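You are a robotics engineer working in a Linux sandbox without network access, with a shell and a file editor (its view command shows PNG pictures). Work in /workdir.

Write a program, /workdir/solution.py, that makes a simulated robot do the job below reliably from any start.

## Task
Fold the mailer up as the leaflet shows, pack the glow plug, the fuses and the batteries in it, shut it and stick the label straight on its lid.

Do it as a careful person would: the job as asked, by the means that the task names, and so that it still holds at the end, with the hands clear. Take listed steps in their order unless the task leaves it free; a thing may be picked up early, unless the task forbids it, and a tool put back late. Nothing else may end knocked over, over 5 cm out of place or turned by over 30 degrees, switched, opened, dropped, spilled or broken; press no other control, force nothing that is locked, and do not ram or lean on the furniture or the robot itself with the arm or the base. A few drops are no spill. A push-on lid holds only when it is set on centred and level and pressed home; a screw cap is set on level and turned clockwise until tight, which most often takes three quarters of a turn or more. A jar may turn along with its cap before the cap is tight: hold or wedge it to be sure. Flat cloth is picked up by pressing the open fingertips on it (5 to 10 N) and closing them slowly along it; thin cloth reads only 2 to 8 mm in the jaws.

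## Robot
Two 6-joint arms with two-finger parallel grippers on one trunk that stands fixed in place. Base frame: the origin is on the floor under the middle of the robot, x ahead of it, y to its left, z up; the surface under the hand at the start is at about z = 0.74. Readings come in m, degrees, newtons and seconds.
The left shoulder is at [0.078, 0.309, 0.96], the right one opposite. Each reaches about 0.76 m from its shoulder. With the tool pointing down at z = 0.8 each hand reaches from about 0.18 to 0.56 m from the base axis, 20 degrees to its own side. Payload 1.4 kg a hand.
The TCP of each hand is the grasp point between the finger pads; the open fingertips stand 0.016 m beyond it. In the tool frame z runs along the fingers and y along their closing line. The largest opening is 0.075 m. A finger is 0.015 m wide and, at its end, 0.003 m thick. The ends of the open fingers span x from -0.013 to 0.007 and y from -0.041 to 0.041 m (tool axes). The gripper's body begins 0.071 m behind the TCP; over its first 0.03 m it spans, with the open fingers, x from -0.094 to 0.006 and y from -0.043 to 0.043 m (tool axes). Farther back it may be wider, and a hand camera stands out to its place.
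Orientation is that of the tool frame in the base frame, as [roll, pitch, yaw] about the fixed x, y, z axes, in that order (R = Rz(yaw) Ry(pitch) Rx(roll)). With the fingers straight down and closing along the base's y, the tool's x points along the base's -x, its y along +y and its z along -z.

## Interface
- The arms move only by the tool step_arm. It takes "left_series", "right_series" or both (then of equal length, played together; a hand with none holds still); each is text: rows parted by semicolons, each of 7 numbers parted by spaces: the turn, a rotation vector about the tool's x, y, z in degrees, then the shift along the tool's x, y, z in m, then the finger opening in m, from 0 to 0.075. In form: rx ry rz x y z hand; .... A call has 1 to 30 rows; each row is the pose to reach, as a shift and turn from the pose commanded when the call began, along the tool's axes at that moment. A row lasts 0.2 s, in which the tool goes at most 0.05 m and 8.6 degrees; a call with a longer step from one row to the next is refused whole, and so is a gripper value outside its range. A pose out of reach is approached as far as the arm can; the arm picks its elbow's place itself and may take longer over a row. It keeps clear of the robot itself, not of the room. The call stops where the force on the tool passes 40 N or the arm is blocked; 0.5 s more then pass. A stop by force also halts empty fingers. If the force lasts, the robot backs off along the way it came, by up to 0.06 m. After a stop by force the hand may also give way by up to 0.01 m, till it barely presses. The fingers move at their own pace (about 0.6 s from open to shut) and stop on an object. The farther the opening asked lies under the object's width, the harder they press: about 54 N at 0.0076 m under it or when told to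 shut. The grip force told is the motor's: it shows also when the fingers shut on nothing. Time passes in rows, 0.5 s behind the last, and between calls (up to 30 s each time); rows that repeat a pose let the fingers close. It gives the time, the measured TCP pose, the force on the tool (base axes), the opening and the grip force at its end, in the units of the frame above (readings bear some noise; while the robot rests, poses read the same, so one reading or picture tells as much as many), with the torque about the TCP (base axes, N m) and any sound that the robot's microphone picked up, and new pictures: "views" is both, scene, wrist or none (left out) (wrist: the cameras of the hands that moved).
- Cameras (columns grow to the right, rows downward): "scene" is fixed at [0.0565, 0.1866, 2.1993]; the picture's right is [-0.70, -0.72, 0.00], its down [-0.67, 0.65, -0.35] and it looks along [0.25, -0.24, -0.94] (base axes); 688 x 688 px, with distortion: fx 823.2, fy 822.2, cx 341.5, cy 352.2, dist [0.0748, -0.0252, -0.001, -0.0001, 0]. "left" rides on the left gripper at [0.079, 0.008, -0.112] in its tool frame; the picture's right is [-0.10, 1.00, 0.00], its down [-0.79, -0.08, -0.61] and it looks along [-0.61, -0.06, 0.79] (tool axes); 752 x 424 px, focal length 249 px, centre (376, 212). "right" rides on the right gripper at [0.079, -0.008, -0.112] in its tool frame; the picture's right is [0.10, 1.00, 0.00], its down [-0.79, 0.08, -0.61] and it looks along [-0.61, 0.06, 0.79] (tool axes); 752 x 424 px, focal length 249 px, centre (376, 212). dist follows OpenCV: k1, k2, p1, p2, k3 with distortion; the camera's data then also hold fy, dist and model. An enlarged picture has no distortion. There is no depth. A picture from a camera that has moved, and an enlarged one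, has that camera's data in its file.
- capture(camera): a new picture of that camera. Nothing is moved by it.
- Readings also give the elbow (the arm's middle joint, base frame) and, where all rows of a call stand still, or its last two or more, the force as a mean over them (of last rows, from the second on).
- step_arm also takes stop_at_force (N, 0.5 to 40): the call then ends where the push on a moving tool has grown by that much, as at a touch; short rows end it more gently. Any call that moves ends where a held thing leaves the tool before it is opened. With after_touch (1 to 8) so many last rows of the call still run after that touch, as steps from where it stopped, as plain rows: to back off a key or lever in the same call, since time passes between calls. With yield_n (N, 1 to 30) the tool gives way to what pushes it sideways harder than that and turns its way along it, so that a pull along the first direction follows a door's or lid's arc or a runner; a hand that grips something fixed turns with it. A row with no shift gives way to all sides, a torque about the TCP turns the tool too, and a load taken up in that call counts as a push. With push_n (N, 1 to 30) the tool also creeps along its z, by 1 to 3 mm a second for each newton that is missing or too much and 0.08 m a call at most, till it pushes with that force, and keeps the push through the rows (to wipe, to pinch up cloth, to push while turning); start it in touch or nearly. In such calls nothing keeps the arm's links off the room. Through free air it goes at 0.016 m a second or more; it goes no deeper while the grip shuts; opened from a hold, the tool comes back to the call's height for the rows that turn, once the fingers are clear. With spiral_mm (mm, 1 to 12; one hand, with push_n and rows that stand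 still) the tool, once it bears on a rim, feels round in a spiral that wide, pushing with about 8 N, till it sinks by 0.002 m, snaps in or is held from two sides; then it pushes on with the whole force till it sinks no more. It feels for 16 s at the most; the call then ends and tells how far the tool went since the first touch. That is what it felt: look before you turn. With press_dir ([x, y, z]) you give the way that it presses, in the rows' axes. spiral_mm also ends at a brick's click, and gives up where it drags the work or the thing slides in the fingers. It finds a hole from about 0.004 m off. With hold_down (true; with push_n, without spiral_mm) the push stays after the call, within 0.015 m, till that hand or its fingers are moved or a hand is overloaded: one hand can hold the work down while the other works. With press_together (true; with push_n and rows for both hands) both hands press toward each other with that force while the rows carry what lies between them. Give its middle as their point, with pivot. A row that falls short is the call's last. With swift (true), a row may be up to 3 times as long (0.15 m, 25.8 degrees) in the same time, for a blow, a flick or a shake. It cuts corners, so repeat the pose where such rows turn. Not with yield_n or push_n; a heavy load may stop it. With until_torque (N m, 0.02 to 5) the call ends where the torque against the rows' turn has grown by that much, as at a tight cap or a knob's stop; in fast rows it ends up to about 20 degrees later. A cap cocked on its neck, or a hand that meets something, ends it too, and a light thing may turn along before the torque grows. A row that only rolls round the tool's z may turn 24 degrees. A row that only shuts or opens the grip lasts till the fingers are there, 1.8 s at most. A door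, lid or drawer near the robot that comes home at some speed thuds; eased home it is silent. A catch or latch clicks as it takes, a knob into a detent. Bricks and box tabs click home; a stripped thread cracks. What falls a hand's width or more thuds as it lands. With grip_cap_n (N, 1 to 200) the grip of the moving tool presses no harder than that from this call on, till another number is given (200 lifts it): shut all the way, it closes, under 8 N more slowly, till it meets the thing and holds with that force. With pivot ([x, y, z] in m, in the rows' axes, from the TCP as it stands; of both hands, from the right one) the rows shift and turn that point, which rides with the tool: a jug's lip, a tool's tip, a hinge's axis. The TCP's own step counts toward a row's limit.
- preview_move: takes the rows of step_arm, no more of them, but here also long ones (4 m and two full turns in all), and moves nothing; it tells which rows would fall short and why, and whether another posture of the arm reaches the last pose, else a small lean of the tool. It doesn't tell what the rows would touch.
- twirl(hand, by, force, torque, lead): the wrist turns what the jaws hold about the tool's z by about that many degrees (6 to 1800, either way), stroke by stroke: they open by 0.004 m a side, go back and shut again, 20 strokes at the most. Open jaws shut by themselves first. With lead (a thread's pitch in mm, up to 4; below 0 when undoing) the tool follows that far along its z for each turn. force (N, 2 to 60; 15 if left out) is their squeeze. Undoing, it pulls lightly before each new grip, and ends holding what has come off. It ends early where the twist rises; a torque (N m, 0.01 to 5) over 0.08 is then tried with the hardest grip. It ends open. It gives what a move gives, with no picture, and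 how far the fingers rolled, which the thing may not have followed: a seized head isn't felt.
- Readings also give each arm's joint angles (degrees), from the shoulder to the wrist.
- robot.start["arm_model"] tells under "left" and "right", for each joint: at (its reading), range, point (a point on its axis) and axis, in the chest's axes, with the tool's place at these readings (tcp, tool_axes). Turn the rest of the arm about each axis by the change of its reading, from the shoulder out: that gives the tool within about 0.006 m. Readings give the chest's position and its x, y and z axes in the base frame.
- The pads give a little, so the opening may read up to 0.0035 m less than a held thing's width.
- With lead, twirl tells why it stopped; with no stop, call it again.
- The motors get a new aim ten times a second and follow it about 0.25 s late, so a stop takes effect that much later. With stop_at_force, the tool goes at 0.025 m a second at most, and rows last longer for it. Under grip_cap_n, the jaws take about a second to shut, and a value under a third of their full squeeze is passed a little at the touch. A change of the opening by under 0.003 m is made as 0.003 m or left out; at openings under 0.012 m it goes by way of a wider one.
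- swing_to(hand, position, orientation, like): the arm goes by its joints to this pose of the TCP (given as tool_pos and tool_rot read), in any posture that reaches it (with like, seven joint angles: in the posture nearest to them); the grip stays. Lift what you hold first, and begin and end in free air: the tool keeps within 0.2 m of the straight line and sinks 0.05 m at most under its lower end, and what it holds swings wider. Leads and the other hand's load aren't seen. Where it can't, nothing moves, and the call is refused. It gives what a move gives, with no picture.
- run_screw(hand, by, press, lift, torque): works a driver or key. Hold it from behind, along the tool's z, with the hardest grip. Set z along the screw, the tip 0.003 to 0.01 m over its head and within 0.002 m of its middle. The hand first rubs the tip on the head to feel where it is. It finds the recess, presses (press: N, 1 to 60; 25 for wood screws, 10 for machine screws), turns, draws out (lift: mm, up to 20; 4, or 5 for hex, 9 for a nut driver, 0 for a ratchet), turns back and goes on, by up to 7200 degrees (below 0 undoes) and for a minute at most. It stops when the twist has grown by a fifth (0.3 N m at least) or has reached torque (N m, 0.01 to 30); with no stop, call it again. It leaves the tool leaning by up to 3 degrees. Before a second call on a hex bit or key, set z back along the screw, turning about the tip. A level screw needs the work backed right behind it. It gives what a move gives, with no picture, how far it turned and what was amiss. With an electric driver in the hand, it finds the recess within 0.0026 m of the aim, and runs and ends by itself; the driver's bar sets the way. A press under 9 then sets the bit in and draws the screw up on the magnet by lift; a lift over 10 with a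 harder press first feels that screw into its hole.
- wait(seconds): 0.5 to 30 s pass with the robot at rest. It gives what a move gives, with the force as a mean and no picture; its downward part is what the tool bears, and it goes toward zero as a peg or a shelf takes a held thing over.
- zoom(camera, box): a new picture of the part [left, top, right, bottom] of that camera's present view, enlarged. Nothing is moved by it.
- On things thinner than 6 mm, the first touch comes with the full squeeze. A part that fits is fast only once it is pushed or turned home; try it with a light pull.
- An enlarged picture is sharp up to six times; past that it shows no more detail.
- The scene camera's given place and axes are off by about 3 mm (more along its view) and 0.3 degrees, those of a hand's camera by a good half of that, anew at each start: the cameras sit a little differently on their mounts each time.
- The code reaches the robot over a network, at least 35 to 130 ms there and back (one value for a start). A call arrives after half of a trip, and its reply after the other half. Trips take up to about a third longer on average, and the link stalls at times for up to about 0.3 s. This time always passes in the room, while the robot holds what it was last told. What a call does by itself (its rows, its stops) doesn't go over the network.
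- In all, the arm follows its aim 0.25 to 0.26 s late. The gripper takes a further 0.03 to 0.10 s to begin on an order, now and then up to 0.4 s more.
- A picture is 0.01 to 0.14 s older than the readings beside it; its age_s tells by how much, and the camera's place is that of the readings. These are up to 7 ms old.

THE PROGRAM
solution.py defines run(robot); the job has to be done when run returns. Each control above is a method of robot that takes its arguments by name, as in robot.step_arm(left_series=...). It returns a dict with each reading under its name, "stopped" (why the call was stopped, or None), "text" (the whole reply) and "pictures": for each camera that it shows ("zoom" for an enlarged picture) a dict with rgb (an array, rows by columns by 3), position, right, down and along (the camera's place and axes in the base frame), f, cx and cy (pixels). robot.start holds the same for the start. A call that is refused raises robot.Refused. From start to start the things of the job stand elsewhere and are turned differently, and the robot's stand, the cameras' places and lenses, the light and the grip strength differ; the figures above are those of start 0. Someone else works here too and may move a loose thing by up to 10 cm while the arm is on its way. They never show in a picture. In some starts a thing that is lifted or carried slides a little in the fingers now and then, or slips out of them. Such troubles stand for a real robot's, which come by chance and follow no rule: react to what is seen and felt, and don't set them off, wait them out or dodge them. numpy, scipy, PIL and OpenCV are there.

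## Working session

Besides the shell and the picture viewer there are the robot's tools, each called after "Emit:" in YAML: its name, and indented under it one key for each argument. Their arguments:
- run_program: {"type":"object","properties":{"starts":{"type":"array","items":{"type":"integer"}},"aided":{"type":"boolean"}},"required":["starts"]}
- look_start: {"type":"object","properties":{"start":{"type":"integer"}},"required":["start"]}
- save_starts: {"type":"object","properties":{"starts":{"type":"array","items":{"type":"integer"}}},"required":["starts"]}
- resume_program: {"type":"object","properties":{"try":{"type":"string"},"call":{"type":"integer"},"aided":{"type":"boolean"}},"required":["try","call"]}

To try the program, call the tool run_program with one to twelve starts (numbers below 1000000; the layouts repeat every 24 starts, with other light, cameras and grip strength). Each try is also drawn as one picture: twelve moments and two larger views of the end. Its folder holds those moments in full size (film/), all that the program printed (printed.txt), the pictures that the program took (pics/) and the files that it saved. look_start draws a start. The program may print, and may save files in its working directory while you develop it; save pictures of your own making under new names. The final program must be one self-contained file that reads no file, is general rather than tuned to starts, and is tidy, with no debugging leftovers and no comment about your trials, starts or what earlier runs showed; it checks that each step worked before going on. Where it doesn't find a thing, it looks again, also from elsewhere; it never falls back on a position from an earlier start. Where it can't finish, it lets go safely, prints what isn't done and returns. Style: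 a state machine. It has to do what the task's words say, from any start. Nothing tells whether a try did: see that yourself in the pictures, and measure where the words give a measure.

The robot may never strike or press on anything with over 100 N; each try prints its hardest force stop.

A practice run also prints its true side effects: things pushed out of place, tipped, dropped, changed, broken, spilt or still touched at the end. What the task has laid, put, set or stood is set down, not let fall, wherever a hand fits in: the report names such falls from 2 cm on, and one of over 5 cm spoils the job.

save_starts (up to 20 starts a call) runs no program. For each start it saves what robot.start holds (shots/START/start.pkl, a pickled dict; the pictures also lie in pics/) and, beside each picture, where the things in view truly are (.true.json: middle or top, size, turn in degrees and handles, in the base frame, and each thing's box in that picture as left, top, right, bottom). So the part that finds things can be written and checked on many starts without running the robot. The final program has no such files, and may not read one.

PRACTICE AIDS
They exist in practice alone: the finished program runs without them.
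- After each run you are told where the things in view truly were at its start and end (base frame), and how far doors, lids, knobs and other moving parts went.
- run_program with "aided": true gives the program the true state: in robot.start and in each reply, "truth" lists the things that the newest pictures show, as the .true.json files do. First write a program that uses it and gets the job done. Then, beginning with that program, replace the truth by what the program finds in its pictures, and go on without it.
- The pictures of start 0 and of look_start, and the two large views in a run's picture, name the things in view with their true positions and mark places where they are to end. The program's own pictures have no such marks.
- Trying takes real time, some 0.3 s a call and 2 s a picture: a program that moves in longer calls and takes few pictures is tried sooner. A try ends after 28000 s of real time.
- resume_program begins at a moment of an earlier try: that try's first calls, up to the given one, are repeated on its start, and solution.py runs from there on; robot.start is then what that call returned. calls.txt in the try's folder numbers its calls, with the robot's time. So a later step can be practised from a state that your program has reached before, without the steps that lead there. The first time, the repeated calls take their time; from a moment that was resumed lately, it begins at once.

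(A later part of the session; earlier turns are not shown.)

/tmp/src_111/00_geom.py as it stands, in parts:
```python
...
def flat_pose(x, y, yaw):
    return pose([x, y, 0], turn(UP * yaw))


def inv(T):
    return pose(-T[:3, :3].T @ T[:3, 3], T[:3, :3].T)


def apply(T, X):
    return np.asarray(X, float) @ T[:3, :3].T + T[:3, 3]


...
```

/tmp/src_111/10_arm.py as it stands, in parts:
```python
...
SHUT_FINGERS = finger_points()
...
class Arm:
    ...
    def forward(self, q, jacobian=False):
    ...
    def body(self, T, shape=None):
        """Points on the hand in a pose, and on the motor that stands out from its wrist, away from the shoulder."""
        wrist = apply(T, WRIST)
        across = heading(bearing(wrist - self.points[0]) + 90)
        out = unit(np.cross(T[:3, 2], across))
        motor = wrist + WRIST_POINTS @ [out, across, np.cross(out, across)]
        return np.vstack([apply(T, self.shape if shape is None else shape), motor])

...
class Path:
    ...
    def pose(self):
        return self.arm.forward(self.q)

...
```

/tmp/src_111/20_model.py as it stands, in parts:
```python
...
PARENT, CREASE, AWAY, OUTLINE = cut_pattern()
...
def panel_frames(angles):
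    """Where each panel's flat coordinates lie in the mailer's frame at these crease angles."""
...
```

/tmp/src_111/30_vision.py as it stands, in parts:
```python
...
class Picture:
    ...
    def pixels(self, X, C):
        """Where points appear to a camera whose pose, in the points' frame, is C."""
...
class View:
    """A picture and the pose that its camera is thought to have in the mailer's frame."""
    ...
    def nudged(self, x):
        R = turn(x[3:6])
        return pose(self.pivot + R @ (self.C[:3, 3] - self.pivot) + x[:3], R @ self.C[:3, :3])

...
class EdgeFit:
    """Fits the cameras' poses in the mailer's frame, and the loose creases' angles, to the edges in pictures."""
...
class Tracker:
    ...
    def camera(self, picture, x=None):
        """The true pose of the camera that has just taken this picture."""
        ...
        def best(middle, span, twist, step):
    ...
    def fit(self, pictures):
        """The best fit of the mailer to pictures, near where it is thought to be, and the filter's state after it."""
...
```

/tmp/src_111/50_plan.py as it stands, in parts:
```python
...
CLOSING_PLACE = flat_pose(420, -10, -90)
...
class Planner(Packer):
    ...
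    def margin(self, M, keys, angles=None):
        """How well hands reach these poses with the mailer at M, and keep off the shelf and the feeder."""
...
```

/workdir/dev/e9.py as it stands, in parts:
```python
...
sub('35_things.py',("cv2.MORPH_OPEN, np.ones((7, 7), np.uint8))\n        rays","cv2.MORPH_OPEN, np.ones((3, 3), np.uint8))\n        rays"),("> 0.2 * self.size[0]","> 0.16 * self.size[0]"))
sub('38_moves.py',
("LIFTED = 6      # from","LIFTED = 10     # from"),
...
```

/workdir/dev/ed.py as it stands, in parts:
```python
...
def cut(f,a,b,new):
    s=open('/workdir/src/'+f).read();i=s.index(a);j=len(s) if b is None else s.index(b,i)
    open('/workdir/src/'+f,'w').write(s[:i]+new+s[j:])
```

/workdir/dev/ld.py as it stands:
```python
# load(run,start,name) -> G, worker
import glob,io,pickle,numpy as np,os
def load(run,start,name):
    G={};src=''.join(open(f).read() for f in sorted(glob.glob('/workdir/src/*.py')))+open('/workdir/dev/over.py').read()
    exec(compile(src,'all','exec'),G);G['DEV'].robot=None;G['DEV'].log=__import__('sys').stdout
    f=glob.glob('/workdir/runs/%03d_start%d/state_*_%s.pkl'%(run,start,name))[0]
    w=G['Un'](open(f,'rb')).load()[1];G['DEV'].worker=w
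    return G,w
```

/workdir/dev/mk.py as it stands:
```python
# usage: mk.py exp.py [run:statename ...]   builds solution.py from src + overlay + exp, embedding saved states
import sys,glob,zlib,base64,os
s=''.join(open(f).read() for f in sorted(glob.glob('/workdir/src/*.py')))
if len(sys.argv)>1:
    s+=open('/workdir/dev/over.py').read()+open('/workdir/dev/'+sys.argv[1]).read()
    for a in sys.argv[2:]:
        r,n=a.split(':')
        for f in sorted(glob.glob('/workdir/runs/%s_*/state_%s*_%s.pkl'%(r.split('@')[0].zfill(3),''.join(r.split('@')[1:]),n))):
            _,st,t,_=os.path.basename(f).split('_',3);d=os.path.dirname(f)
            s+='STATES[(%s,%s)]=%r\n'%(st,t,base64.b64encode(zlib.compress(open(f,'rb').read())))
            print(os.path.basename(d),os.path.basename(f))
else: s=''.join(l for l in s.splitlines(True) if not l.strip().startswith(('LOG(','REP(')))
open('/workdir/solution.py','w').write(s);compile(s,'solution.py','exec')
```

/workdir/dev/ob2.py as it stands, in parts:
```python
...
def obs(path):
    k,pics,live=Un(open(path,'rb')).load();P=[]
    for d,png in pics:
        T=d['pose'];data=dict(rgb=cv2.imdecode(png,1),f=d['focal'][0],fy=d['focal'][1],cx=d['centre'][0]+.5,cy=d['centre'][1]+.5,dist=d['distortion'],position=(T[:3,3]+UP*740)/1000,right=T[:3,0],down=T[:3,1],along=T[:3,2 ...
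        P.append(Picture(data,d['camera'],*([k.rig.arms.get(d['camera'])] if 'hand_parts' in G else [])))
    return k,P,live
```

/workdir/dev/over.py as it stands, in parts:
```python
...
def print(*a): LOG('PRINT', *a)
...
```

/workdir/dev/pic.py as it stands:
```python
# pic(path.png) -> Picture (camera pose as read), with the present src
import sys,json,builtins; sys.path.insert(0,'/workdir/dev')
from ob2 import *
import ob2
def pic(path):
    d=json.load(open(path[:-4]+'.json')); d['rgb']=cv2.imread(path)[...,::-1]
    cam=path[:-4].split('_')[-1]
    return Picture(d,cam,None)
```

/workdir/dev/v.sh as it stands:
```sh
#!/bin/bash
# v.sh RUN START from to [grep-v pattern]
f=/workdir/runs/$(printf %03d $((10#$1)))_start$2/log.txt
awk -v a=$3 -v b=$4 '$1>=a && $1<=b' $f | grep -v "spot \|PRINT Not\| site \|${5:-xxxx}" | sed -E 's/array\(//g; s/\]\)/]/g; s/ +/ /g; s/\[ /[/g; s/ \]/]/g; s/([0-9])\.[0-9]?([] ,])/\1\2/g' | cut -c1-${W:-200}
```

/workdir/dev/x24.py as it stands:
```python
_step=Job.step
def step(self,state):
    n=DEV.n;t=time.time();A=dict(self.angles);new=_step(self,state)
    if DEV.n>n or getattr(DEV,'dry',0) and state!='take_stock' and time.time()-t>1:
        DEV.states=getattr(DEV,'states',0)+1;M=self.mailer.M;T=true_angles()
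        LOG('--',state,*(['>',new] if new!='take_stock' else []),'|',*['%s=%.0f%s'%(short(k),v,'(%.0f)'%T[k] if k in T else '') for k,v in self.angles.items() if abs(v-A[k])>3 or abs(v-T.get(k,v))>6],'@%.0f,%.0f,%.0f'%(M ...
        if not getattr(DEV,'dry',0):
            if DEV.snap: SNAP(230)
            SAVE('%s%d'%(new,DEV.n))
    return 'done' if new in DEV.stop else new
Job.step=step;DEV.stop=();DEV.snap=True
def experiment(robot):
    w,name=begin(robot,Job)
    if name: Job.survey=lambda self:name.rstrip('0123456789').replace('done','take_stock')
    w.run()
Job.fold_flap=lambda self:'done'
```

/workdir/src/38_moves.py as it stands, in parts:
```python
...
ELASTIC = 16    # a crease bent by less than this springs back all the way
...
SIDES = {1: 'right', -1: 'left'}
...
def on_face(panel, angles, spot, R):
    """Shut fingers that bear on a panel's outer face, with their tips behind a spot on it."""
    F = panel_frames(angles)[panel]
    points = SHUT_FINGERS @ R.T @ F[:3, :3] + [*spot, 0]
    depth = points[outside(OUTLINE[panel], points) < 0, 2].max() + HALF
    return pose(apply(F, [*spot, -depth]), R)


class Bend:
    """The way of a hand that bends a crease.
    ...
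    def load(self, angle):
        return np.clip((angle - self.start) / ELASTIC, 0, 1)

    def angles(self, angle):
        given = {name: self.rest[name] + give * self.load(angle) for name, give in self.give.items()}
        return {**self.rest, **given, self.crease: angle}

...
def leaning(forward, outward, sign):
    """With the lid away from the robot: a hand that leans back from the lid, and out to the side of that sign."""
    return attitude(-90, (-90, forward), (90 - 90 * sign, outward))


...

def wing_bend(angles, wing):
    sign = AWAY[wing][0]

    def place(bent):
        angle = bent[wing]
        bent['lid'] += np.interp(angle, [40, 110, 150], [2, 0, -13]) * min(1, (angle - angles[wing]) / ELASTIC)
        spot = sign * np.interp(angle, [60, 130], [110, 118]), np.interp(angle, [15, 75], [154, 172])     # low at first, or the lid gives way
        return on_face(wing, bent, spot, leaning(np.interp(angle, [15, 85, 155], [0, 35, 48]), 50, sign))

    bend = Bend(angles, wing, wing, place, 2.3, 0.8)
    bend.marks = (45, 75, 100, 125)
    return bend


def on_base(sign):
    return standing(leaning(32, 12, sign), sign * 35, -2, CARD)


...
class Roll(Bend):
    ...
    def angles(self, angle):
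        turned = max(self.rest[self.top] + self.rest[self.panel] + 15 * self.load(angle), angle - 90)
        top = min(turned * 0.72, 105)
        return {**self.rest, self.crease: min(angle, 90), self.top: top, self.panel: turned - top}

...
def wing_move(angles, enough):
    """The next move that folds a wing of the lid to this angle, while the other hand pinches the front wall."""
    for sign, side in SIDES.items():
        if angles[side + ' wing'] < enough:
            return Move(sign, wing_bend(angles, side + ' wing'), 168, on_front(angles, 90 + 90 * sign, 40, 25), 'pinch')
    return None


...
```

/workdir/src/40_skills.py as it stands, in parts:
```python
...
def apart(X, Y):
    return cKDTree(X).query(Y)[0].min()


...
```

```bash
cd /workdir && cat > dev/wv.sh <<'E'
#!/bin/bash
W=170 /workdir/dev/v.sh $1 $2 ${3:-0} ${4:-3000} "see[0-9]* \|resumed" | sed -E 's/(fr|ba|R[BF]|L[BF]|[RL]ou|[RL]to|[RL]in)=-?[0-9]+(\([0-9]*\))? ?//g; s/aim \[[^]]*\] //; s/ t-?[0-9]+$//'
E
chmod +x dev/wv.sh; dev/wv.sh 119 122
```

```text
1337 pinched l [-37 -56 33] F [-3 -2 1] w 2 | @420,3,-88
1345 touch right wing [-0 -3 -6] F [1 5 -0]
1347 stroke 54/45 off 6 push 2 out 0 r [103 43 114] F [1 5 -0] | Rwi=12 @420,3,-88
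1348 stroke 68/75 off 2 push 1 out 0 r [100 33 117] F [3 5 -1] | Rwi=30 @420,3,-88
1349 stroke 79/100 off 8 push 2 out 0 r [90 36 120] F [5 4 -0] | Rwi=48 @420,3,-88
1351 stroke 121/125 off 21 push 4 out 1 r [80 47 122] F [8 -0 1] | Rwi=63 @424,7,-86
1351 !card -1 row 3 r:right wing 4
1352 stroke 193/168 off 22 push 6 out 4 r [63 78 125] F [8 -2 1] | Rwi=78 @429,14,-82
1356 dwell r [63 80 126] F [8 -1 1] | Rwi=78 @429,14,-82
1356 !card -1 row 0 r:right wing 9
1372 -- fold_wings | li=3 Rwi=43(43) @430,-1,-86 @425,12,-84 t0 c942
1390 pinched l [-37 -55 33] F [-2 -2 0] w 2 | @428,12,-84
1399 touch right wing [-1 -4 -3] F [2 4 -0]
1400 stroke 91/75 off 20 push 2 out 0 r [91 5 105] F [1 1 -1] | Rwi=72 @428,12,-84
1402 stroke 101/100 off 11 push 1 out -1 r [81 12 109] F [1 1 -1] | Rwi=83 @428,12,-84
1403 stroke 117/125 off 4 push 1 out -2 r [68 24 112] F [1 -4 1] | Rwi=96 @429,13,-83
1403 !card -1 row 1 r:right wing 4
1404 stroke 159/168 off 6 push 3 out -2 r [46 48 113] F [1 -7 1] | li=-20 Rwi=126 @429,13,-83
1404 !card 1 row 0 r:right wing 1
1405 stroke 162/168 off 5 push 4 out -2 r [47 51 114] F [-0 -6 2] | li=-23 Rwi=126 @429,13,-83
1405 !card 1 row 0 r:right wing 1
1406 stroke 166/168 off 3 push 5 out -3 r [48 54 115] F [0 -6 1] | li=-27 Rwi=123 @429,13,-83
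1410 dwell r [51 58 117] F [-0 -6 1] | li=-33 Rwi=119 @429,13,-83
1410 !card 0 row 0 r:right wing 8
1426 -- fold_wings | li=-16 fl=33 Rwi=56(66) @433,1,-85 @429,13,-83 t0 c978
1442 pinched l [-37 -56 33] F [-2 -2 0] w 2 | li=-15 @431,13,-83
1450 touch right wing [-3 -4 -1] F [0 4 -1]
1452 stroke 108/100 off 6 push 2 out 0 r [75 34 122] F [1 3 -2] | li=-13 Rwi=105 @431,13,-83
1453 stroke 124/125 off 2 push 1 out -1 r [66 48 123] F [2 -0 2] | li=-16 Rwi=124 @431,13,-83
1453 !card -1 row 3 r:right wing 4
1455 stroke 163/168 off 7 push 1 out -0 r [51 70 110] F [2 -3 2] | li=-25 Rwi=164 @431,13,-83
1455 !card -1 row 0 r:right wing 1
1455 stroke 165/168 off 6 push 2 out -0 r [50 71 110] F [3 -5 1] | li=-25 Rwi=166 @431,13,-83
1455 !card -1 row 0 r:right wing 1
1456 stroke 167/168 off 7 push 2 out 0 r [50 72 109] F [2 -4 1] | li=-25 Rwi=168 @431,13,-83
1460 dwell r [50 73 109] F [1 -5 1] | li=-25 Rwi=169 @431,13,-83
1460 !card -1 row 0 r:right wing 9
1474 -- fold_wings | Rwi=97(99) @435,2,-85 @431,13,-83 t0 c1011
1490 pinched r [40 -58 29] F [0 -0 3] w 2 | Rwi=99 @431,13,-83
1500 touch left wing [1 -6 -4] F [-0 4 -1]
1502 stroke 43/45 off 6 push 2 out 0 l [-108 50 105] F [-2 4 -1] | Lwi=22 @431,13,-83
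1503 stroke 64/75 off 7 push 2 out 0 l [-101 42 113] F [-3 5 -1] | Lwi=44 @431,13,-83
1504 stroke 79/100 off 5 push 3 out -0 l [-92 46 118] F [-4 4 -1] | Lwi=58 @431,13,-83
1506 stroke 96/125 off 19 push 5 out -0 l [-81 58 119] F [-7 -2 1] | Lwi=69 @436,10,-86
1507 stroke 197/168 off 23 push 7 out 2 l [-67 92 115] F [-5 -3 2] | li=-18 Lwi=80 @441,6,-89
1511 dwell l [-66 93 115] F [-6 -3 1] | li=-18 Lwi=81 @441,6,-89
1511 !card -0 row 1 l:left wing 9
1526 -- fold_wings | li=-10 Lwi=43(45) @439,-2,-89 @438,7,-88 t0 c1045
1547 pinched r [40 -56 31] F [2 -2 1] w 2 | li=-12 Rwi=99 @440,8,-87
1556 touch left wing [1 -4 -3] F [-0 4 -0]
1557 stroke 91/75 off 15 push 2 out 0 l [-90 23 111] F [-2 3 -2] | Lwi=80 @440,8,-87
1559 stroke 98/100 off 8 push 1 out -1 l [-82 28 114] F [-0 2 -1] | Lwi=92 @440,8,-87
1560 stroke 120/125 off 8 push 1 out -1 l [-72 44 120] F [-4 -4 1] | li=-16 Lwi=113 @440,8,-87
1560 !card -1 row 3 l:left wing 4
1562 stroke 168/168 off 2 push 2 out -0 l [-49 68 115] F [-2 -5 2] | li=-23 fl=29 Lwi=159 @440,8,-87
1565 dwell l [-48 68 114] F [-2 -4 2] | li=-23 fl=29 Lwi=160 @440,8,-88
1565 !card -1 row 0 l:left wing 9
1580 -- fold_wings | li=-16 Lwi=93(92) @446,-1,-89 @440,8,-88 t0 c1083
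```

```bash
cd /workdir && cat > dev/t44.py <<'E'
import sys; sys.path.insert(0,'dev')
from pic import *
import builtins; print=builtins.print
np.set_printoptions(precision=1,suppress=True)
k,P,live=obs('runs/117_start122/obs/075.pkl'); fit,x,PP=k.fit(P)
arm=k.rig.arms['right']; mount=inv(arm.forward(arm.angles))@P[1].pose@pose(x[15:18])
D=inv(flat_pose(*x[24:27]))@k.camera(P[1],x)@inv(P[1].pose)
out=[]
for n,w0 in ((990,0),(995,15),(1000,38),(1004,89)):
    p=pic('runs/117_start122/pics/%d_right.png'%n); C=D@p.pose; best=None
    for w in (w0,w0+15,w0+30):
        for l in (0,8,16):
            A={**k.angles,'right wing':w,'lid':l,'flap':28}
            g=EdgeFit([View(p,C)],np.diag([8,8,8,3,3,3])**2,A,{'right wing':10,'lid':8,'flap':5},np.zeros(6),[20,12,8,5,3,3])
            if best is None or g.merit>best.merit: best=g
    g=best;T=g.views[0].nudged(g.x)@inv(mount)
    print(n,'tip',T[:3,3],'first',(C@inv(mount))[:3,3],{a:round(g.angles[a]) for a in g.loose},g.matched,g.missed)
    U,good,rim,hid,_=g.marks; im=cv2.resize(cv2.imread('runs/117_start122/pics/%d_right.png'%n),None,fx=2,fy=2)
    for u,a in zip(U,good): cv2.circle(im,tuple((u*2+1).astype(int)),1,(0,255,0) if a else (0,0,255),-1)
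    for u in p.pixels(apply(T,SHUT_FINGERS),g.views[0].nudged(g.x)): cv2.circle(im,tuple((u*2+1).astype(int)),1,(255,255,0),-1)
    out.append(im[0:560,500:1300])
cv2.imwrite('dev/a.png',np.vstack([np.hstack(out[:2]),np.hstack(out[2:])]))
E
python3 dev/t44.py; grep -n "def finger_points" -A16 src/10_arm.py; grep -n "^SHUT_FINGERS\|^HAND_POINTS\|^UPPER" -A1 src/*.py
```

```text
990 tip [117.4  62.8 110.8] first [115.4  61.3 110.6] {'right wing': 2, 'lid': -2, 'flap': 30} 167 20
995 tip [110.   43.9 122. ] first [106.   35.5 126.6] {'right wing': 16, 'lid': 8, 'flap': 29} 161 27
1000 tip [104.7  34.9 119.7] first [ 98.7  25.5 126.6] {'right wing': 36, 'lid': 9, 'flap': 28} 164 18
1004 tip [ 86.8  26.7 119.4] first [ 78.8  20.1 126.1] {'right wing': 89, 'lid': 6, 'flap': 27} 138 25
14:def finger_points(opening=0.0):
15-    """Points on the two fingers, in the hand's frame."""
16-    points = []
17-    for z in np.arange(0, -72, -1.5):
18-        back = np.interp(z, [-71, -51, 0], [-96, -56, -6])
19-        thick = np.interp(z, [-76, -26, -16, 0], [25, 8, 6, 3])
20-        points += [(x, s * (opening / 2 + t), z) for x in np.linspace(back, 6, 5) for t in (0, thick) for s in (1, -1)]
21-    return np.array(points)
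22-
23-
24-def hand_parts(opening):
25-    """Points on each of the convex parts that the gripper is made of."""
26-    fingers = [finger_points(opening)[side::2] for side in (0, 1)]
27-    return [BODY_POINTS * [1, 0.8, 1]] + [part for finger in fingers for part in (finger[:160], finger[150:])]
28-
29-
30-SHUT_FINGERS = finger_points()
src/10_arm.py:30:SHUT_FINGERS = finger_points()
src/10_arm.py-31-BODY_POINTS = np.array([(x, y, z) for x in np.linspace(-95, 5, 8) for y in np.linspace(-46, 46, 7) for z in (-87, -106)])
src/10_arm.py:32:HAND_POINTS = np.vstack([
src/10_arm.py-33-    SHUT_FINGERS[::7], BODY_POINTS,
--
src/10_arm.py:36:UPPER_POINTS = HAND_POINTS[HAND_POINTS[:, 2] < -30]
src/10_arm.py-37-WRIST = np.array([-45, 0, -185])
```

View /workdir/dev/a.png

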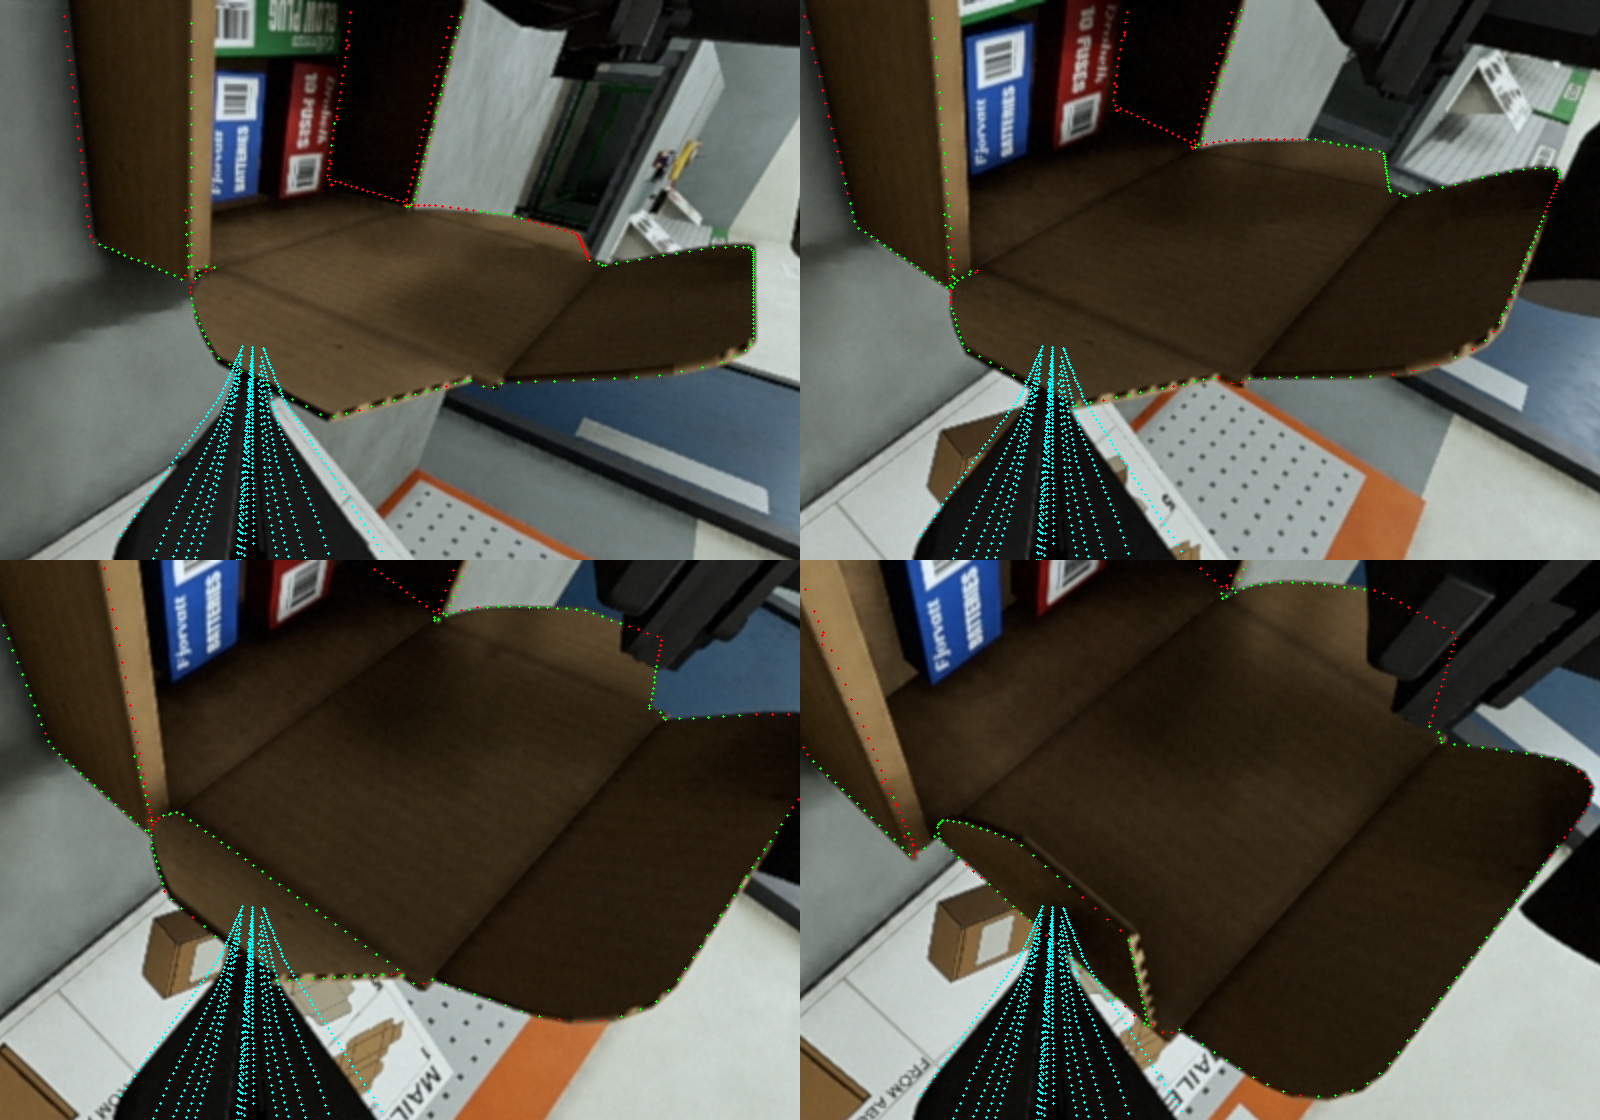

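```bash
cd /workdir && python3 - <<'E'
import sys; sys.path.insert(0,'dev')
from ed import *
cut('38_moves.py','def wing_bend(','def on_base(','''def wing_bend(angles, wing):
    """The lid gives way before a flat wing does, and again in the end. A wing that has been bent before is softer."""
    sign, fresh = AWAY[wing][0], np.interp(angles[wing], [5, 40], [1, 0])

    def place(bent):
        angle = bent[wing]
        bent['lid'] += np.interp(angle, [80, 110, 150], [8 * fresh, 0, -13]) * min(1, (angle - angles[wing]) / ELASTIC)
        spot = sign * np.interp(angle, [80, 130], [110 + 7 * fresh, 118]), 176
        return on_face(wing, bent, spot, leaning(np.interp(angle, [15, 85, 155], [0, 35, 48]), 50, sign))

    bend = Bend(angles, wing, wing, place, 1 + 0.8 * fresh, 0.5)
    bend.marks = (45, 75, 100, 125)
    return bend


''')
E
sed -n '/^def wing_bend/,/^def over_wall/p' src/38_moves.py | tail -8; python3 dev/mk.py x24.py 112@122:take_stock906
```

```text
    return bend


def on_base(sign):
    return standing(leaning(32, 12, sign), sign * 35, -2, CARD)


def over_wall(sign):
112_start122 state_122_13206_take_stock906.pkl
```

Emit:
resume_program:
  try: "112_start122"
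  call: 906
  aided: true

```text
start 122: the program ran to its end; ended at 1427 s after 73 calls; force stops 0; side effects: none; picture: runs/120_start122/film.png
truly, at the start (base frame, m): mailer middle [0.394, -0.058, 0.741], turned 161.0 degrees; glow plug middle [0.403, 0.253, 0.749], turned 15.0 degrees; mailer inside top [0.393, -0.062, 0.743], turned 161.0 degrees; fuses middle [0.613, 0.18, 0.748], turned -26.0 degrees; batteries middle [0.492, 0.097, 0.748], turned 112.0 degrees; label middle [0.308, -0.466, 0.815], turned -89.0 degrees; mailer lid middle [0.338, -0.218, 0.741], turned to -0.0 degrees (shut 90.0, open 0.0); mailer back wall middle [0.366, -0.139, 0.741], turned to -0.0 degrees (shut 90.0, open 0.0); mailer tuck flap middle [0.311, -0.294, 0.741], turned to -0.0 degrees (shut 90.0, open 0.0); mailer right lid wing middle [0.24, -0.185, 0.741], turned to 0.0 degrees (shut 90.0, open 0.0); mailer left lid wing middle [0.435, -0.253, 0.741], turned to 0.0 degrees (shut 90.0, open 0.0); mailer right back ear middle [0.258, -0.1, 0.741], turned to 0.0 degrees (shut 90.0, open 0.0); mailer left back ear middle [0.474, -0.176, 0.741], turned to 0.0 degrees (shut 90.0, open 0.0); mailer right outer wall middle [0.278, -0.018, 0.741], turned to -0.0 degrees (shut 90.0, open 0.0); mailer left outer wall middle [0.51, -0.099, 0.741], turned to -0.0 degrees (shut 90.0, open 0.0); mailer right wall top middle [0.248, -0.007, 0.741], turned to 0.0 degrees (shut 90.0, open 0.0)
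truly, at the end (base frame, m): mailer middle [0.422, 0.003, 0.741], turned -88.0 degrees; glow plug middle [0.4, -0.005, 0.752], turned -85.0 degrees; mailer inside top [0.426, 0.003, 0.743], turned -88.0 degrees; fuses middle [0.442, 0.035, 0.751], turned 1.0 degrees; batteries middle [0.444, -0.023, 0.751], turned -178.0 degrees; label middle [0.308, -0.466, 0.815], turned -89.0 degrees; label feeder middle [0.349, -0.465, 0.777], turned -89.0 degrees; mailer right wall top middle [0.426, -0.087, 0.8], turned to 80.1 degrees (shut 90.0, open 0.0); mailer left wall top middle [0.419, 0.093, 0.8], turned to 80.6 degrees (shut 90.0, open 0.0); mailer right front ear middle [0.394, -0.088, 0.769], turned to 89.5 degrees (shut 90.0, open 0.0); mailer right lid wing middle [0.464, -0.074, 0.856], turned to 99.8 degrees (shut 90.0, open 0.0); mailer left lid wing middle [0.458, 0.082, 0.856], turned to 100.9 degrees (shut 90.0, open 0.0); mailer left front ear middle [0.387, 0.092, 0.769], turned to 89.5 degrees (shut 90.0, open 0.0); mailer right outer wall middle [0.426, -0.091, 0.771], turned to 89.6 degrees (shut 90.0, open 0.0); mailer right inner wall middle [0.426, -0.084, 0.772], turned to 99.1 degrees (shut 90.0, open 0.0); mailer left outer wall middle [0.419, 0.096, 0.771], turned to 89.6 degrees (shut 90.0, open 0.0)
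truly, parts that move: mailer lid turns from 90 (shut) to 0 (open) degrees: -0 at the start, -8.6 to -0 on the way, -1.3 at the end; mailer back wall turns from 90 (shut) to 0 (open) degrees: -0 at the start, -0 to 89.4 on the way, 89.1 at the end; mailer tuck flap turns from 90 (shut) to 0 (open) degrees: -0 at the start, -0 to 28.4 on the way, 28.2 at the end; mailer right lid wing turns from 90 (shut) to 0 (open) degrees: 0 at the start, 0 to 172 on the way, 99.8 at the end; mailer left lid wing turns from 90 (shut) to 0 (open) degrees: 0 at the start, 0 to 172 on the way, 100.9 at the end; mailer right back ear turns from 90 (shut) to 0 (open) degrees: 0 at the start, 0 to 89.5 on the way, 89.5 at the end; mailer left back ear turns from 90 (shut) to 0 (open) degrees: 0 at the start, 0 to 89.5 on the way, 89.5 at the end; mailer right outer wall turns from 90 (shut) to 0 (open) degrees: -0 at the start, -0 to 89.6 on the way, 89.6 at the end
```

```bash
cd /workdir && dev/wv.sh 120 122 | grep -v '!card'; python3 dev/mk.py x24.py 112@122:take_stock942
```

```text
1336 pinched l [-37 -55 33] F [-2 -2 1] w 2 | @421,3,-88
1346 touch right wing [-0 -3 -6] F [1 5 -0]
1348 stroke 48/45 off 4 push 1 out 0 r [111 29 122] F [2 4 -0] | Rwi=29 @421,3,-88
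1349 stroke 72/75 off 2 push 1 out 0 r [99 19 120] F [1 4 0] | Rwi=59 @421,3,-88
1350 stroke 98/100 off 4 push 1 out -0 r [80 17 118] F [1 3 -0] | Rwi=97 @421,3,-88
1352 stroke 121/125 off 4 push 1 out -0 r [65 30 120] F [4 -3 1] | li=-2 Rwi=122 @421,3,-88
1353 stroke 162/168 off 5 push 2 out -0 r [51 59 118] F [1 -4 1] | li=-9 fl=28 Rwi=168 @421,3,-88
1354 stroke 166/168 off 4 push 3 out -0 r [50 61 118] F [1 -3 2] | li=-9 fl=28 Rwi=171 @421,3,-88
1358 dwell r [49 61 119] F [1 -5 2] | li=-9 fl=28 Rwi=172 @421,3,-88
1372 -- fold_wings | Rwi=99(100) @424,-9,-90 @421,3,-88 t0 c943
1388 pinched r [41 -57 32] F [2 -1 2] w 2 | Rwi=100 @423,3,-88
1397 touch left wing [1 -4 -4] F [0 6 -0]
1399 stroke 55/45 off 2 push 1 out 0 l [-109 24 118] F [-2 4 -0] | Lwi=48 @422,3,-88
1400 stroke 79/75 off 7 push 0 out -0 l [-97 12 113] F [-2 3 -1] | Lwi=72 @422,3,-88
1401 stroke 93/100 off 5 push 0 out -1 l [-86 23 118] F [-1 1 -0] | Lwi=86 @422,3,-88
1403 stroke 122/125 off 3 push 1 out -0 l [-65 32 120] F [-2 -3 2] | li=-2 Lwi=121 @422,3,-88
1404 stroke 162/168 off 5 push 2 out -0 l [-48 57 117] F [-2 -4 1] | li=-7 fl=28 Lwi=169 @422,3,-88
1405 stroke 165/168 off 4 push 2 out -0 l [-48 59 118] F [-2 -4 2] | li=-7 fl=28 Lwi=172 @422,3,-88
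1406 stroke 167/168 off 2 push 3 out -0 l [-48 60 119] F [-2 -4 2] | li=-8 fl=28 Lwi=172 @422,3,-88
1410 dwell l [-48 61 120] F [-1 -5 2] | li=-8 fl=28 Lwi=172 @422,3,-88
1424 -- fold_wings | Lwi=101(101) @425,-9,-90 @422,3,-88 t0 c979
112_start122 state_122_13731_take_stock942.pkl
```

Emit:
resume_program:
  try: "112_start122"
  call: 942
  aided: true

```text
start 122: the program ran to its end; ended at 1761 s after 266 calls; force stops 0; side effects: none; picture: runs/121_start122/film.png
truly, at the start (base frame, m): mailer middle [0.394, -0.058, 0.741], turned 161.0 degrees; glow plug middle [0.403, 0.253, 0.749], turned 15.0 degrees; mailer inside top [0.393, -0.062, 0.743], turned 161.0 degrees; fuses middle [0.613, 0.18, 0.748], turned -26.0 degrees; batteries middle [0.492, 0.097, 0.748], turned 112.0 degrees; label middle [0.308, -0.466, 0.815], turned -89.0 degrees; mailer lid middle [0.338, -0.218, 0.741], turned to -0.0 degrees (shut 90.0, open 0.0); mailer back wall middle [0.366, -0.139, 0.741], turned to -0.0 degrees (shut 90.0, open 0.0); mailer tuck flap middle [0.311, -0.294, 0.741], turned to -0.0 degrees (shut 90.0, open 0.0); mailer right lid wing middle [0.24, -0.185, 0.741], turned to 0.0 degrees (shut 90.0, open 0.0); mailer left lid wing middle [0.435, -0.253, 0.741], turned to 0.0 degrees (shut 90.0, open 0.0); mailer right back ear middle [0.258, -0.1, 0.741], turned to 0.0 degrees (shut 90.0, open 0.0); mailer left back ear middle [0.474, -0.176, 0.741], turned to 0.0 degrees (shut 90.0, open 0.0); mailer right outer wall middle [0.278, -0.018, 0.741], turned to -0.0 degrees (shut 90.0, open 0.0); mailer left outer wall middle [0.51, -0.099, 0.741], turned to -0.0 degrees (shut 90.0, open 0.0); mailer right wall top middle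 [0.248, -0.007, 0.741], turned to 0.0 degrees (shut 90.0, open 0.0)
truly, at the end (base frame, m): mailer middle [0.43, 0.013, 0.741], turned -85.0 degrees; glow plug middle [0.408, 0.005, 0.752], turned -81.0 degrees; mailer inside top [0.434, 0.014, 0.743], turned -85.0 degrees; fuses middle [0.448, 0.047, 0.751], turned 5.0 degrees; batteries middle [0.453, -0.011, 0.751], turned -175.0 degrees; label middle [0.308, -0.466, 0.815], turned -89.0 degrees; label feeder middle [0.349, -0.465, 0.777], turned -89.0 degrees; mailer left wall top middle [0.422, 0.103, 0.8], turned to 80.6 degrees (shut 90.0, open 0.0); mailer left lid wing middle [0.462, 0.095, 0.856], turned to 99.4 degrees (shut 90.0, open 0.0); mailer right wall top middle [0.438, -0.076, 0.8], turned to 80.2 degrees (shut 90.0, open 0.0); mailer left front ear middle [0.39, 0.1, 0.769], turned to 89.5 degrees (shut 90.0, open 0.0); mailer right front ear middle [0.406, -0.079, 0.769], turned to 89.5 degrees (shut 90.0, open 0.0); mailer right lid wing middle [0.475, -0.062, 0.856], turned to 96.7 degrees (shut 90.0, open 0.0); mailer left outer wall middle [0.422, 0.107, 0.771], turned to 89.6 degrees (shut 90.0, open 0.0); mailer left inner wall middle [0.423, 0.099, 0.772], turned to 98.5 degrees (shut 90.0, open 0.0); mailer right outer wall middle [0.438, -0.08, 0.771], turned to 89.6 degrees (shut 90.0, open 0.0)
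truly, parts that move: mailer lid turns from 90 (shut) to 0 (open) degrees: -0 at the start, -7.9 to 2 on the way, -1.4 at the end; mailer back wall turns from 90 (shut) to 0 (open) degrees: -0 at the start, -0 to 91 on the way, 89.1 at the end; mailer tuck flap turns from 90 (shut) to 0 (open) degrees: -0 at the start, -0 to 28.4 on the way, 28 at the end; mailer right lid wing turns from 90 (shut) to 0 (open) degrees: 0 at the start, 0 to 167.5 on the way, 96.7 at the end; mailer left lid wing turns from 90 (shut) to 0 (open) degrees: 0 at the start, 0 to 171.4 on the way, 99.4 at the end; mailer right back ear turns from 90 (shut) to 0 (open) degrees: 0 at the start, 0 to 89.5 on the way, 89.5 at the end; mailer left back ear turns from 90 (shut) to 0 (open) degrees: 0 at the start, 0 to 89.5 on the way, 89.5 at the end; mailer right outer wall turns from 90 (shut) to 0 (open) degrees: -0 at the start, -0 to 89.6 on the way, 89.6 at the end
```

```bash
cd /workdir && dev/wv.sh 121 122 | grep -v '!card'
```

```text
1389 pinched l [-37 -56 33] F [-2 -2 0] w 2 | @428,14,-84
1399 touch right wing [-0 -2 -1] F [0 4 -0]
1400 stroke 89/75 off 18 push 1 out 0 r [94 10 108] F [1 1 -2] | Rwi=75 @428,14,-84
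1401 stroke 97/100 off 10 push 0 out -1 r [85 15 111] F [1 2 -1] | Rwi=88 @428,14,-83
1403 stroke 122/125 off 12 push 1 out -2 r [73 35 121] F [2 -1 0] | Rwi=111 @428,14,-83
1404 stroke 164/168 off 3 push 2 out 0 r [48 52 119] F [2 -4 1] | li=-6 fl=28 Rwi=162 @428,14,-83
1405 stroke 167/168 off 1 push 2 out 0 r [47 54 120] F [1 -4 1] | li=-6 fl=28 Rwi=166 @428,14,-83
1409 dwell r [47 55 121] F [2 -5 1] | li=-6 fl=28 Rwi=168 @428,14,-83
1424 -- fold_wings | li=-2 Rwi=98(97) @432,1,-85 @428,14,-83 t0 c976
1445 pinched r [40 -57 32] F [0 -2 -0] w 2 | Rwi=97 @429,14,-83
1454 touch left wing [1 -3 -2] F [-0 3 -2]
1456 stroke 65/45 off 3 push 1 out 0 l [-104 19 119] F [-0 4 -0] | Lwi=17 @429,14,-83
1457 stroke 80/75 off 12 push 0 out -0 l [-93 5 113] F [-0 3 -1] | Lwi=17 @429,14,-83
1459 stroke 100/100 off 4 push -0 out -1 l [-82 23 121] F [-0 0 1] | Lwi=17 @429,14,-83
1460 stroke 123/125 off 3 push 0 out -0 l [-67 33 122] F [-2 -3 1] | Lwi=17 @429,14,-83
1462 stroke 162/168 off 6 push 0 out -0 l [-50 57 116] F [-1 -3 0] | li=-5 fl=28 Lwi=12 @429,14,-83
1463 stroke 163/168 off 5 push 1 out -0 l [-49 58 117] F [-1 -3 1] | li=-5 fl=28 Lwi=13 @429,14,-83
1463 stroke 165/168 off 4 push 2 out 0 l [-50 59 118] F [-1 -3 1] | li=-5 fl=28 Lwi=13 @429,14,-83
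1464 stroke 164/168 off 4 push 2 out 0 l [-48 59 118] F [-1 -4 0] | li=-5 fl=28 Lwi=13 @429,14,-83
1468 dwell l [-48 60 119] F [-1 -3 1] | li=-5 fl=28 Lwi=13 @429,14,-83
1483 -- fold_wings | Lwi=12(13) @432,1,-85 @429,14,-84 t0 c1018
1501 pinched r [40 -58 31] F [1 -1 1] w 2 | Rwi=97 @428,13,-84
1509 touch left wing [1 -3 -3] F [-0 5 0]
1511 stroke 69/45 off 13 push 1 out 0 l [-107 13 112] F [-0 2 -1] | Lwi=19 @428,13,-84
1512 stroke 81/75 off 9 push 0 out -1 l [-93 11 115] F [-0 3 -1] | Lwi=18 @428,13,-84
1513 stroke 99/100 off 6 push -0 out -2 l [-83 26 122] F [0 0 0] | Lwi=18 @428,13,-84
1515 stroke 123/125 off 2 push -0 out -0 l [-65 31 121] F [-2 -2 1] | Lwi=18 @428,13,-84
1516 stroke 162/168 off 8 push 0 out -0 l [-51 57 115] F [-1 -3 2] | li=-5 fl=28 Lwi=11 @428,13,-84
1517 stroke 165/168 off 5 push 1 out -0 l [-48 58 116] F [-1 -3 2] | li=-5 fl=28 Lwi=12 @428,13,-84
1518 stroke 167/168 off 4 push 1 out -0 l [-49 60 118] F [-1 -4 1] | li=-6 fl=28 Lwi=14 @428,13,-84
1522 dwell l [-48 60 118] F [-1 -4 1] | li=-6 fl=28 Lwi=14 @428,13,-84
1538 -- fold_wings | @432,2,-85 @428,13,-84 t0 c1056
1559 pinched r [40 -59 29] F [2 -2 0] w 2 | Rwi=97 @428,13,-84
1567 touch left wing [1 -4 -2] F [-0 4 -1]
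1568 stroke 67/45 off 12 push 1 out 0 l [-108 15 114] F [-0 3 -2] | Lwi=20 @428,13,-84
1570 stroke 82/75 off 4 push 0 out -1 l [-93 16 117] F [0 3 -1] | Lwi=19 @428,13,-84
1571 stroke 98/100 off 5 push -0 out -1 l [-83 26 120] F [-0 2 -0] | Lwi=19 @428,13,-84
1572 stroke 122/125 off 2 push 0 out -0 l [-64 30 122] F [-1 -2 1] | Lwi=19 @428,13,-84
1574 stroke 162/168 off 5 push 0 out -1 l [-50 58 118] F [-1 -3 1] | li=-5 fl=28 Lwi=12 @428,13,-84
1575 stroke 163/168 off 5 push 1 out -0 l [-49 58 117] F [-1 -2 2] | li=-5 fl=28 Lwi=12 @428,13,-84
1576 stroke 168/168 off 2 push 2 out -0 l [-49 61 120] F [-2 -4 2] | li=-6 fl=28 Lwi=15 @428,13,-84
1579 dwell l [-48 62 120] F [-1 -3 1] | li=-6 fl=28 Lwi=15 @428,13,-84
1595 -- fold_wings | @431,1,-86 @428,13,-84 t0 c1096
1611 pinched r [38 -59 32] F [1 -0 3] w 2 | Rwi=97 @428,13,-84
1620 touch left wing [0 -4 -2] F [-0 4 -1]
1621 stroke 66/45 off 14 push 1 out 0 l [-109 14 113] F [-0 2 -1] | Lwi=20 @428,13,-84
1623 stroke 80/75 off 10 push 0 out -1 l [-95 11 116] F [1 2 -0] | Lwi=20 @428,13,-85
1624 stroke 96/100 off 5 push -0 out -2 l [-85 25 122] F [-0 2 0] | Lwi=20 @428,13,-85
1625 stroke 123/125 off 1 push 0 out -1 l [-65 32 124] F [-1 -2 1] | Lwi=20 @428,13,-85
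1627 stroke 161/168 off 4 push 0 out -0 l [-51 58 119] F [-1 -4 1] | li=-5 fl=28 Lwi=14 @428,13,-85
1628 stroke 164/168 off 2 push 1 out -0 l [-50 59 120] F [-1 -4 1] | li=-6 fl=28 Lwi=15 @428,13,-85
1628 stroke 166/168 off 1 push 2 out 0 l [-48 60 122] F [-2 -5 0] | li=-6 fl=28 Lwi=15 @428,13,-85
1632 dwell l [-48 61 122] F [-1 -3 1] | li=-6 fl=28 Lwi=15 @428,13,-85
1647 -- fold_wings | @431,2,-86 @428,13,-85 t0 c1132
1668 pinched r [41 -58 29] F [1 -2 0] w 2 | Rwi=97 @429,13,-85
1677 touch left wing [1 -3 -3] F [-1 5 -1]
1679 stroke 66/45 off 6 push 1 out 0 l [-105 20 117] F [-2 3 -0] | Lwi=20 @429,13,-85
1680 stroke 82/75 off 9 push 0 out -1 l [-93 12 116] F [-0 2 -1] | Lwi=19 @429,13,-85
1682 stroke 95/100 off 6 push -0 out -2 l [-86 26 121] F [-0 1 -0] | Lwi=19 @429,13,-85
1683 stroke 123/125 off 3 push 0 out -0 l [-67 33 122] F [-1 -2 1] | Lwi=19 @429,13,-85
1685 stroke 163/168 off 3 push 1 out -0 l [-49 59 120] F [-2 -3 0] | li=-5 fl=28 Lwi=14 @429,13,-85
1685 stroke 165/168 off 3 push 1 out -0 l [-49 59 119] F [-2 -4 1] | li=-5 fl=28 Lwi=14 @429,13,-85
1686 stroke 167/168 off 2 push 2 out -0 l [-49 61 120] F [-1 -3 2] | li=-6 fl=28 Lwi=16 @429,13,-85
1690 dwell l [-48 61 121] F [-0 -3 0] | li=-6 fl=28 Lwi=16 @429,13,-85
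1705 -- fold_wings | @431,2,-86 @429,13,-85 t0 c1173
1722 pinched r [40 -57 33] F [0 -0 4] w 2 | Rwi=97 @430,13,-85
1731 touch left wing [1 -3 -3] F [-1 5 -1]
1733 stroke 58/45 off 9 push 1 out 0 l [-111 22 117] F [-2 3 -0] | Lwi=52 @430,13,-85
1734 stroke 69/75 off 1 push 0 out -1 l [-100 23 119] F [-1 2 -0] | Lwi=64 @430,13,-85
1735 stroke 95/100 off 3 push 1 out -1 l [-85 24 120] F [-1 2 -2] | Lwi=88 @430,13,-85
1737 stroke 121/125 off 3 push 2 out -0 l [-66 31 120] F [-3 -4 2] | Lwi=119 @430,13,-85
1738 stroke 165/168 off 6 push 2 out -0 l [-51 60 117] F [-1 -4 2] | li=-8 fl=28 Lwi=168 @430,13,-85
1739 stroke 167/168 off 4 push 3 out 0 l [-50 61 119] F [-1 -4 1] | li=-8 fl=28 Lwi=170 @430,13,-85
1743 dwell l [-49 62 119] F [-2 -4 2] | li=-8 fl=28 Lwi=171 @430,13,-85
1758 -- fold_wings | Lwi=100(99) @433,3,-86 @430,13,-85 t0 c1208
```

```bash
cd /workdir && python3 - <<'E'
import sys; sys.path.insert(0,'dev')
from ed import *
cut('38_moves.py','def wing_bend(','def on_base(','''def wing_bend(angles, wing):
    """The fingers lie across the wing's edge at first, and press with their tips in the end. The lid gives way to both."""
    sign, stages = AWAY[wing][0], [0, 30, 60, 90, 125, 155]

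    def place(bent):
        angle = bent[wing]
        bent['lid'] += np.interp(angle, [80, 110, 150], [4, 0, -13]) * min(1, (angle - angles[wing]) / ELASTIC)
        R = leaning(np.interp(angle, stages, [6, 30, 46, 46, 46, 48]), np.interp(angle, stages, [50, 44, 28, 28, 45, 50]), sign)
        return on_face(wing, bent, (sign * np.interp(angle, [60, 110], [109, 118]), 173), R)

    bend = Bend(angles, wing, wing, place, 1.4, 0.8)
    bend.marks = (45, 75, 100, 125)
    return bend


''')
E
cat > dev/t45.py <<'E'
import sys,builtins; sys.path.insert(0,'dev')
from ld import *
G,w=load(112,122,'take_stock906'); globals().update(G); print=builtins.print
np.set_printoptions(precision=0,suppress=True)
for sign,side in SIDES.items():
    A={**w.angles,'right wing':0 if sign>0 else 98,'left wing':0}
    m=wing_move(A,88); b=m.bend; arm=w.hand[sign]; other=w.hand[-sign].body(CLOSING_PLACE@m.held)
    for a in (0,15,30,45,60,75,90,110,125,145,168):
        T=b.pose(a); u=-T[:3,2]; F=panel_frames(b.angles(a))[side+' wing']
        ms=[w.margin(flat_pose(420+dx,-10+dy,-90+dr),[(sign,T)]) for dx,dy,dr in ((0,0,0),(-20,0,7),(20,0,-7),(-20,0,-7),(0,20,7),(0,-20,-7))]
        print(side,a,T[:3,3],'phi %.0f'%np.degrees(np.arctan2(-u[1],sign*u[0])),'in wing',apply(inv(F),T[:3,3]),'margins',np.array(ms),'apart %.0f'%apart(arm.body(CLOSING_PLACE@T),other))
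E
python3 dev/t45.py
```

```text
right 0 [109.  72. 117.] phi 8 in wing [109. 173. -12.] margins [118. 115. 124. 124.  91. 121.] apart 129
right 15 [111.  61. 118.] phi 24 in wing [110. 173.  -9.] margins [140. 131. 151. 140. 134. 146.] apart 124
right 30 [113.  55. 118.] phi 40 in wing [111. 173. -11.] margins [158. 155. 153. 117. 160. 137.] apart 121
right 45 [113.  48. 118.] phi 53 in wing [112. 172. -13.] margins [139. 138. 135. 103. 158. 118.] apart 107
right 60 [108.  39. 117.] phi 66 in wing [112. 172. -13.] margins [120. 121. 121.  91. 140. 103.] apart 88
right 75 [ 97.  29. 117.] phi 66 in wing [116. 171.  -7.] margins [116. 109. 118.  81. 129. 100.] apart 81
right 90 [ 88.  24. 118.] phi 66 in wing [117. 171.  -6.] margins [112. 103. 118.  78. 123.  98.] apart 74
right 110 [ 74.  24. 119.] phi 59 in wing [118. 173.  -5.] margins [107. 102. 109.  79. 122.  90.] apart 65
right 125 [ 64.  33. 121.] phi 56 in wing [114. 175.  -0.] margins [107. 107. 108.  82. 126.  90.] apart 54
right 145 [ 54.  49. 122.] phi 55 in wing [111. 176.   7.] margins [113. 113. 115.  88. 133.  96.] apart 39
right 168 [ 48.  62. 119.] phi 55 in wing [115. 174.   9.] margins [121. 121. 123.  95. 141. 103.] apart 33
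left 0 [-109.   72.  117.] phi 8 in wing [-109.  173.  -12.] margins [120. 127.  56. 116. 124.  91.] apart 130
left 15 [-111.   61.  118.] phi 24 in wing [-110.  173.   -9.] margins [144. 140. 134. 135. 151. 138.] apart 124
left 30 [-113.   55.  118.] phi 40 in wing [-111.  173.  -11.] margins [158. 117. 159. 158. 137. 166.] apart 121
left 45 [-113.   48.  118.] phi 53 in wing [-112.  172.  -13.] margins [142. 103. 178. 138. 120. 158.] apart 107
left 60 [-108.   39.  117.] phi 66 in wing [-112.  172.  -13.] margins [125.  91. 154. 121. 108. 141.] apart 88
left 75 [-97.  29. 117.] phi 66 in wing [-116.  171.   -7.] margins [116.  81. 148. 109. 101. 129.] apart 81
left 90 [-88.  24. 118.] phi 66 in wing [-117.  171.   -6.] margins [112.  78. 143. 103.  98. 123.] apart 74
left 110 [-74.  24. 119.] phi 59 in wing [-118.  173.   -5.] margins [112.  79. 139. 102.  96. 122.] apart 65
left 125 [-64.  33. 121.] phi 56 in wing [-114.  175.   -0.] margins [112.  89. 141. 111.  95. 131.] apart 54
left 145 [-54.  49. 122.] phi 55 in wing [-111.  176.    7.] margins [119.  95. 148. 119. 101. 139.] apart 39
left 168 [-48.  62. 119.] phi 55 in wing [-115.  174.    9.] margins [127. 102. 152. 126. 109. 147.] apart 33
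```

```bash
cd /workdir && python3 dev/mk.py x24.py 112@122:take_stock942
```

```text
112_start122 state_122_13731_take_stock942.pkl
```

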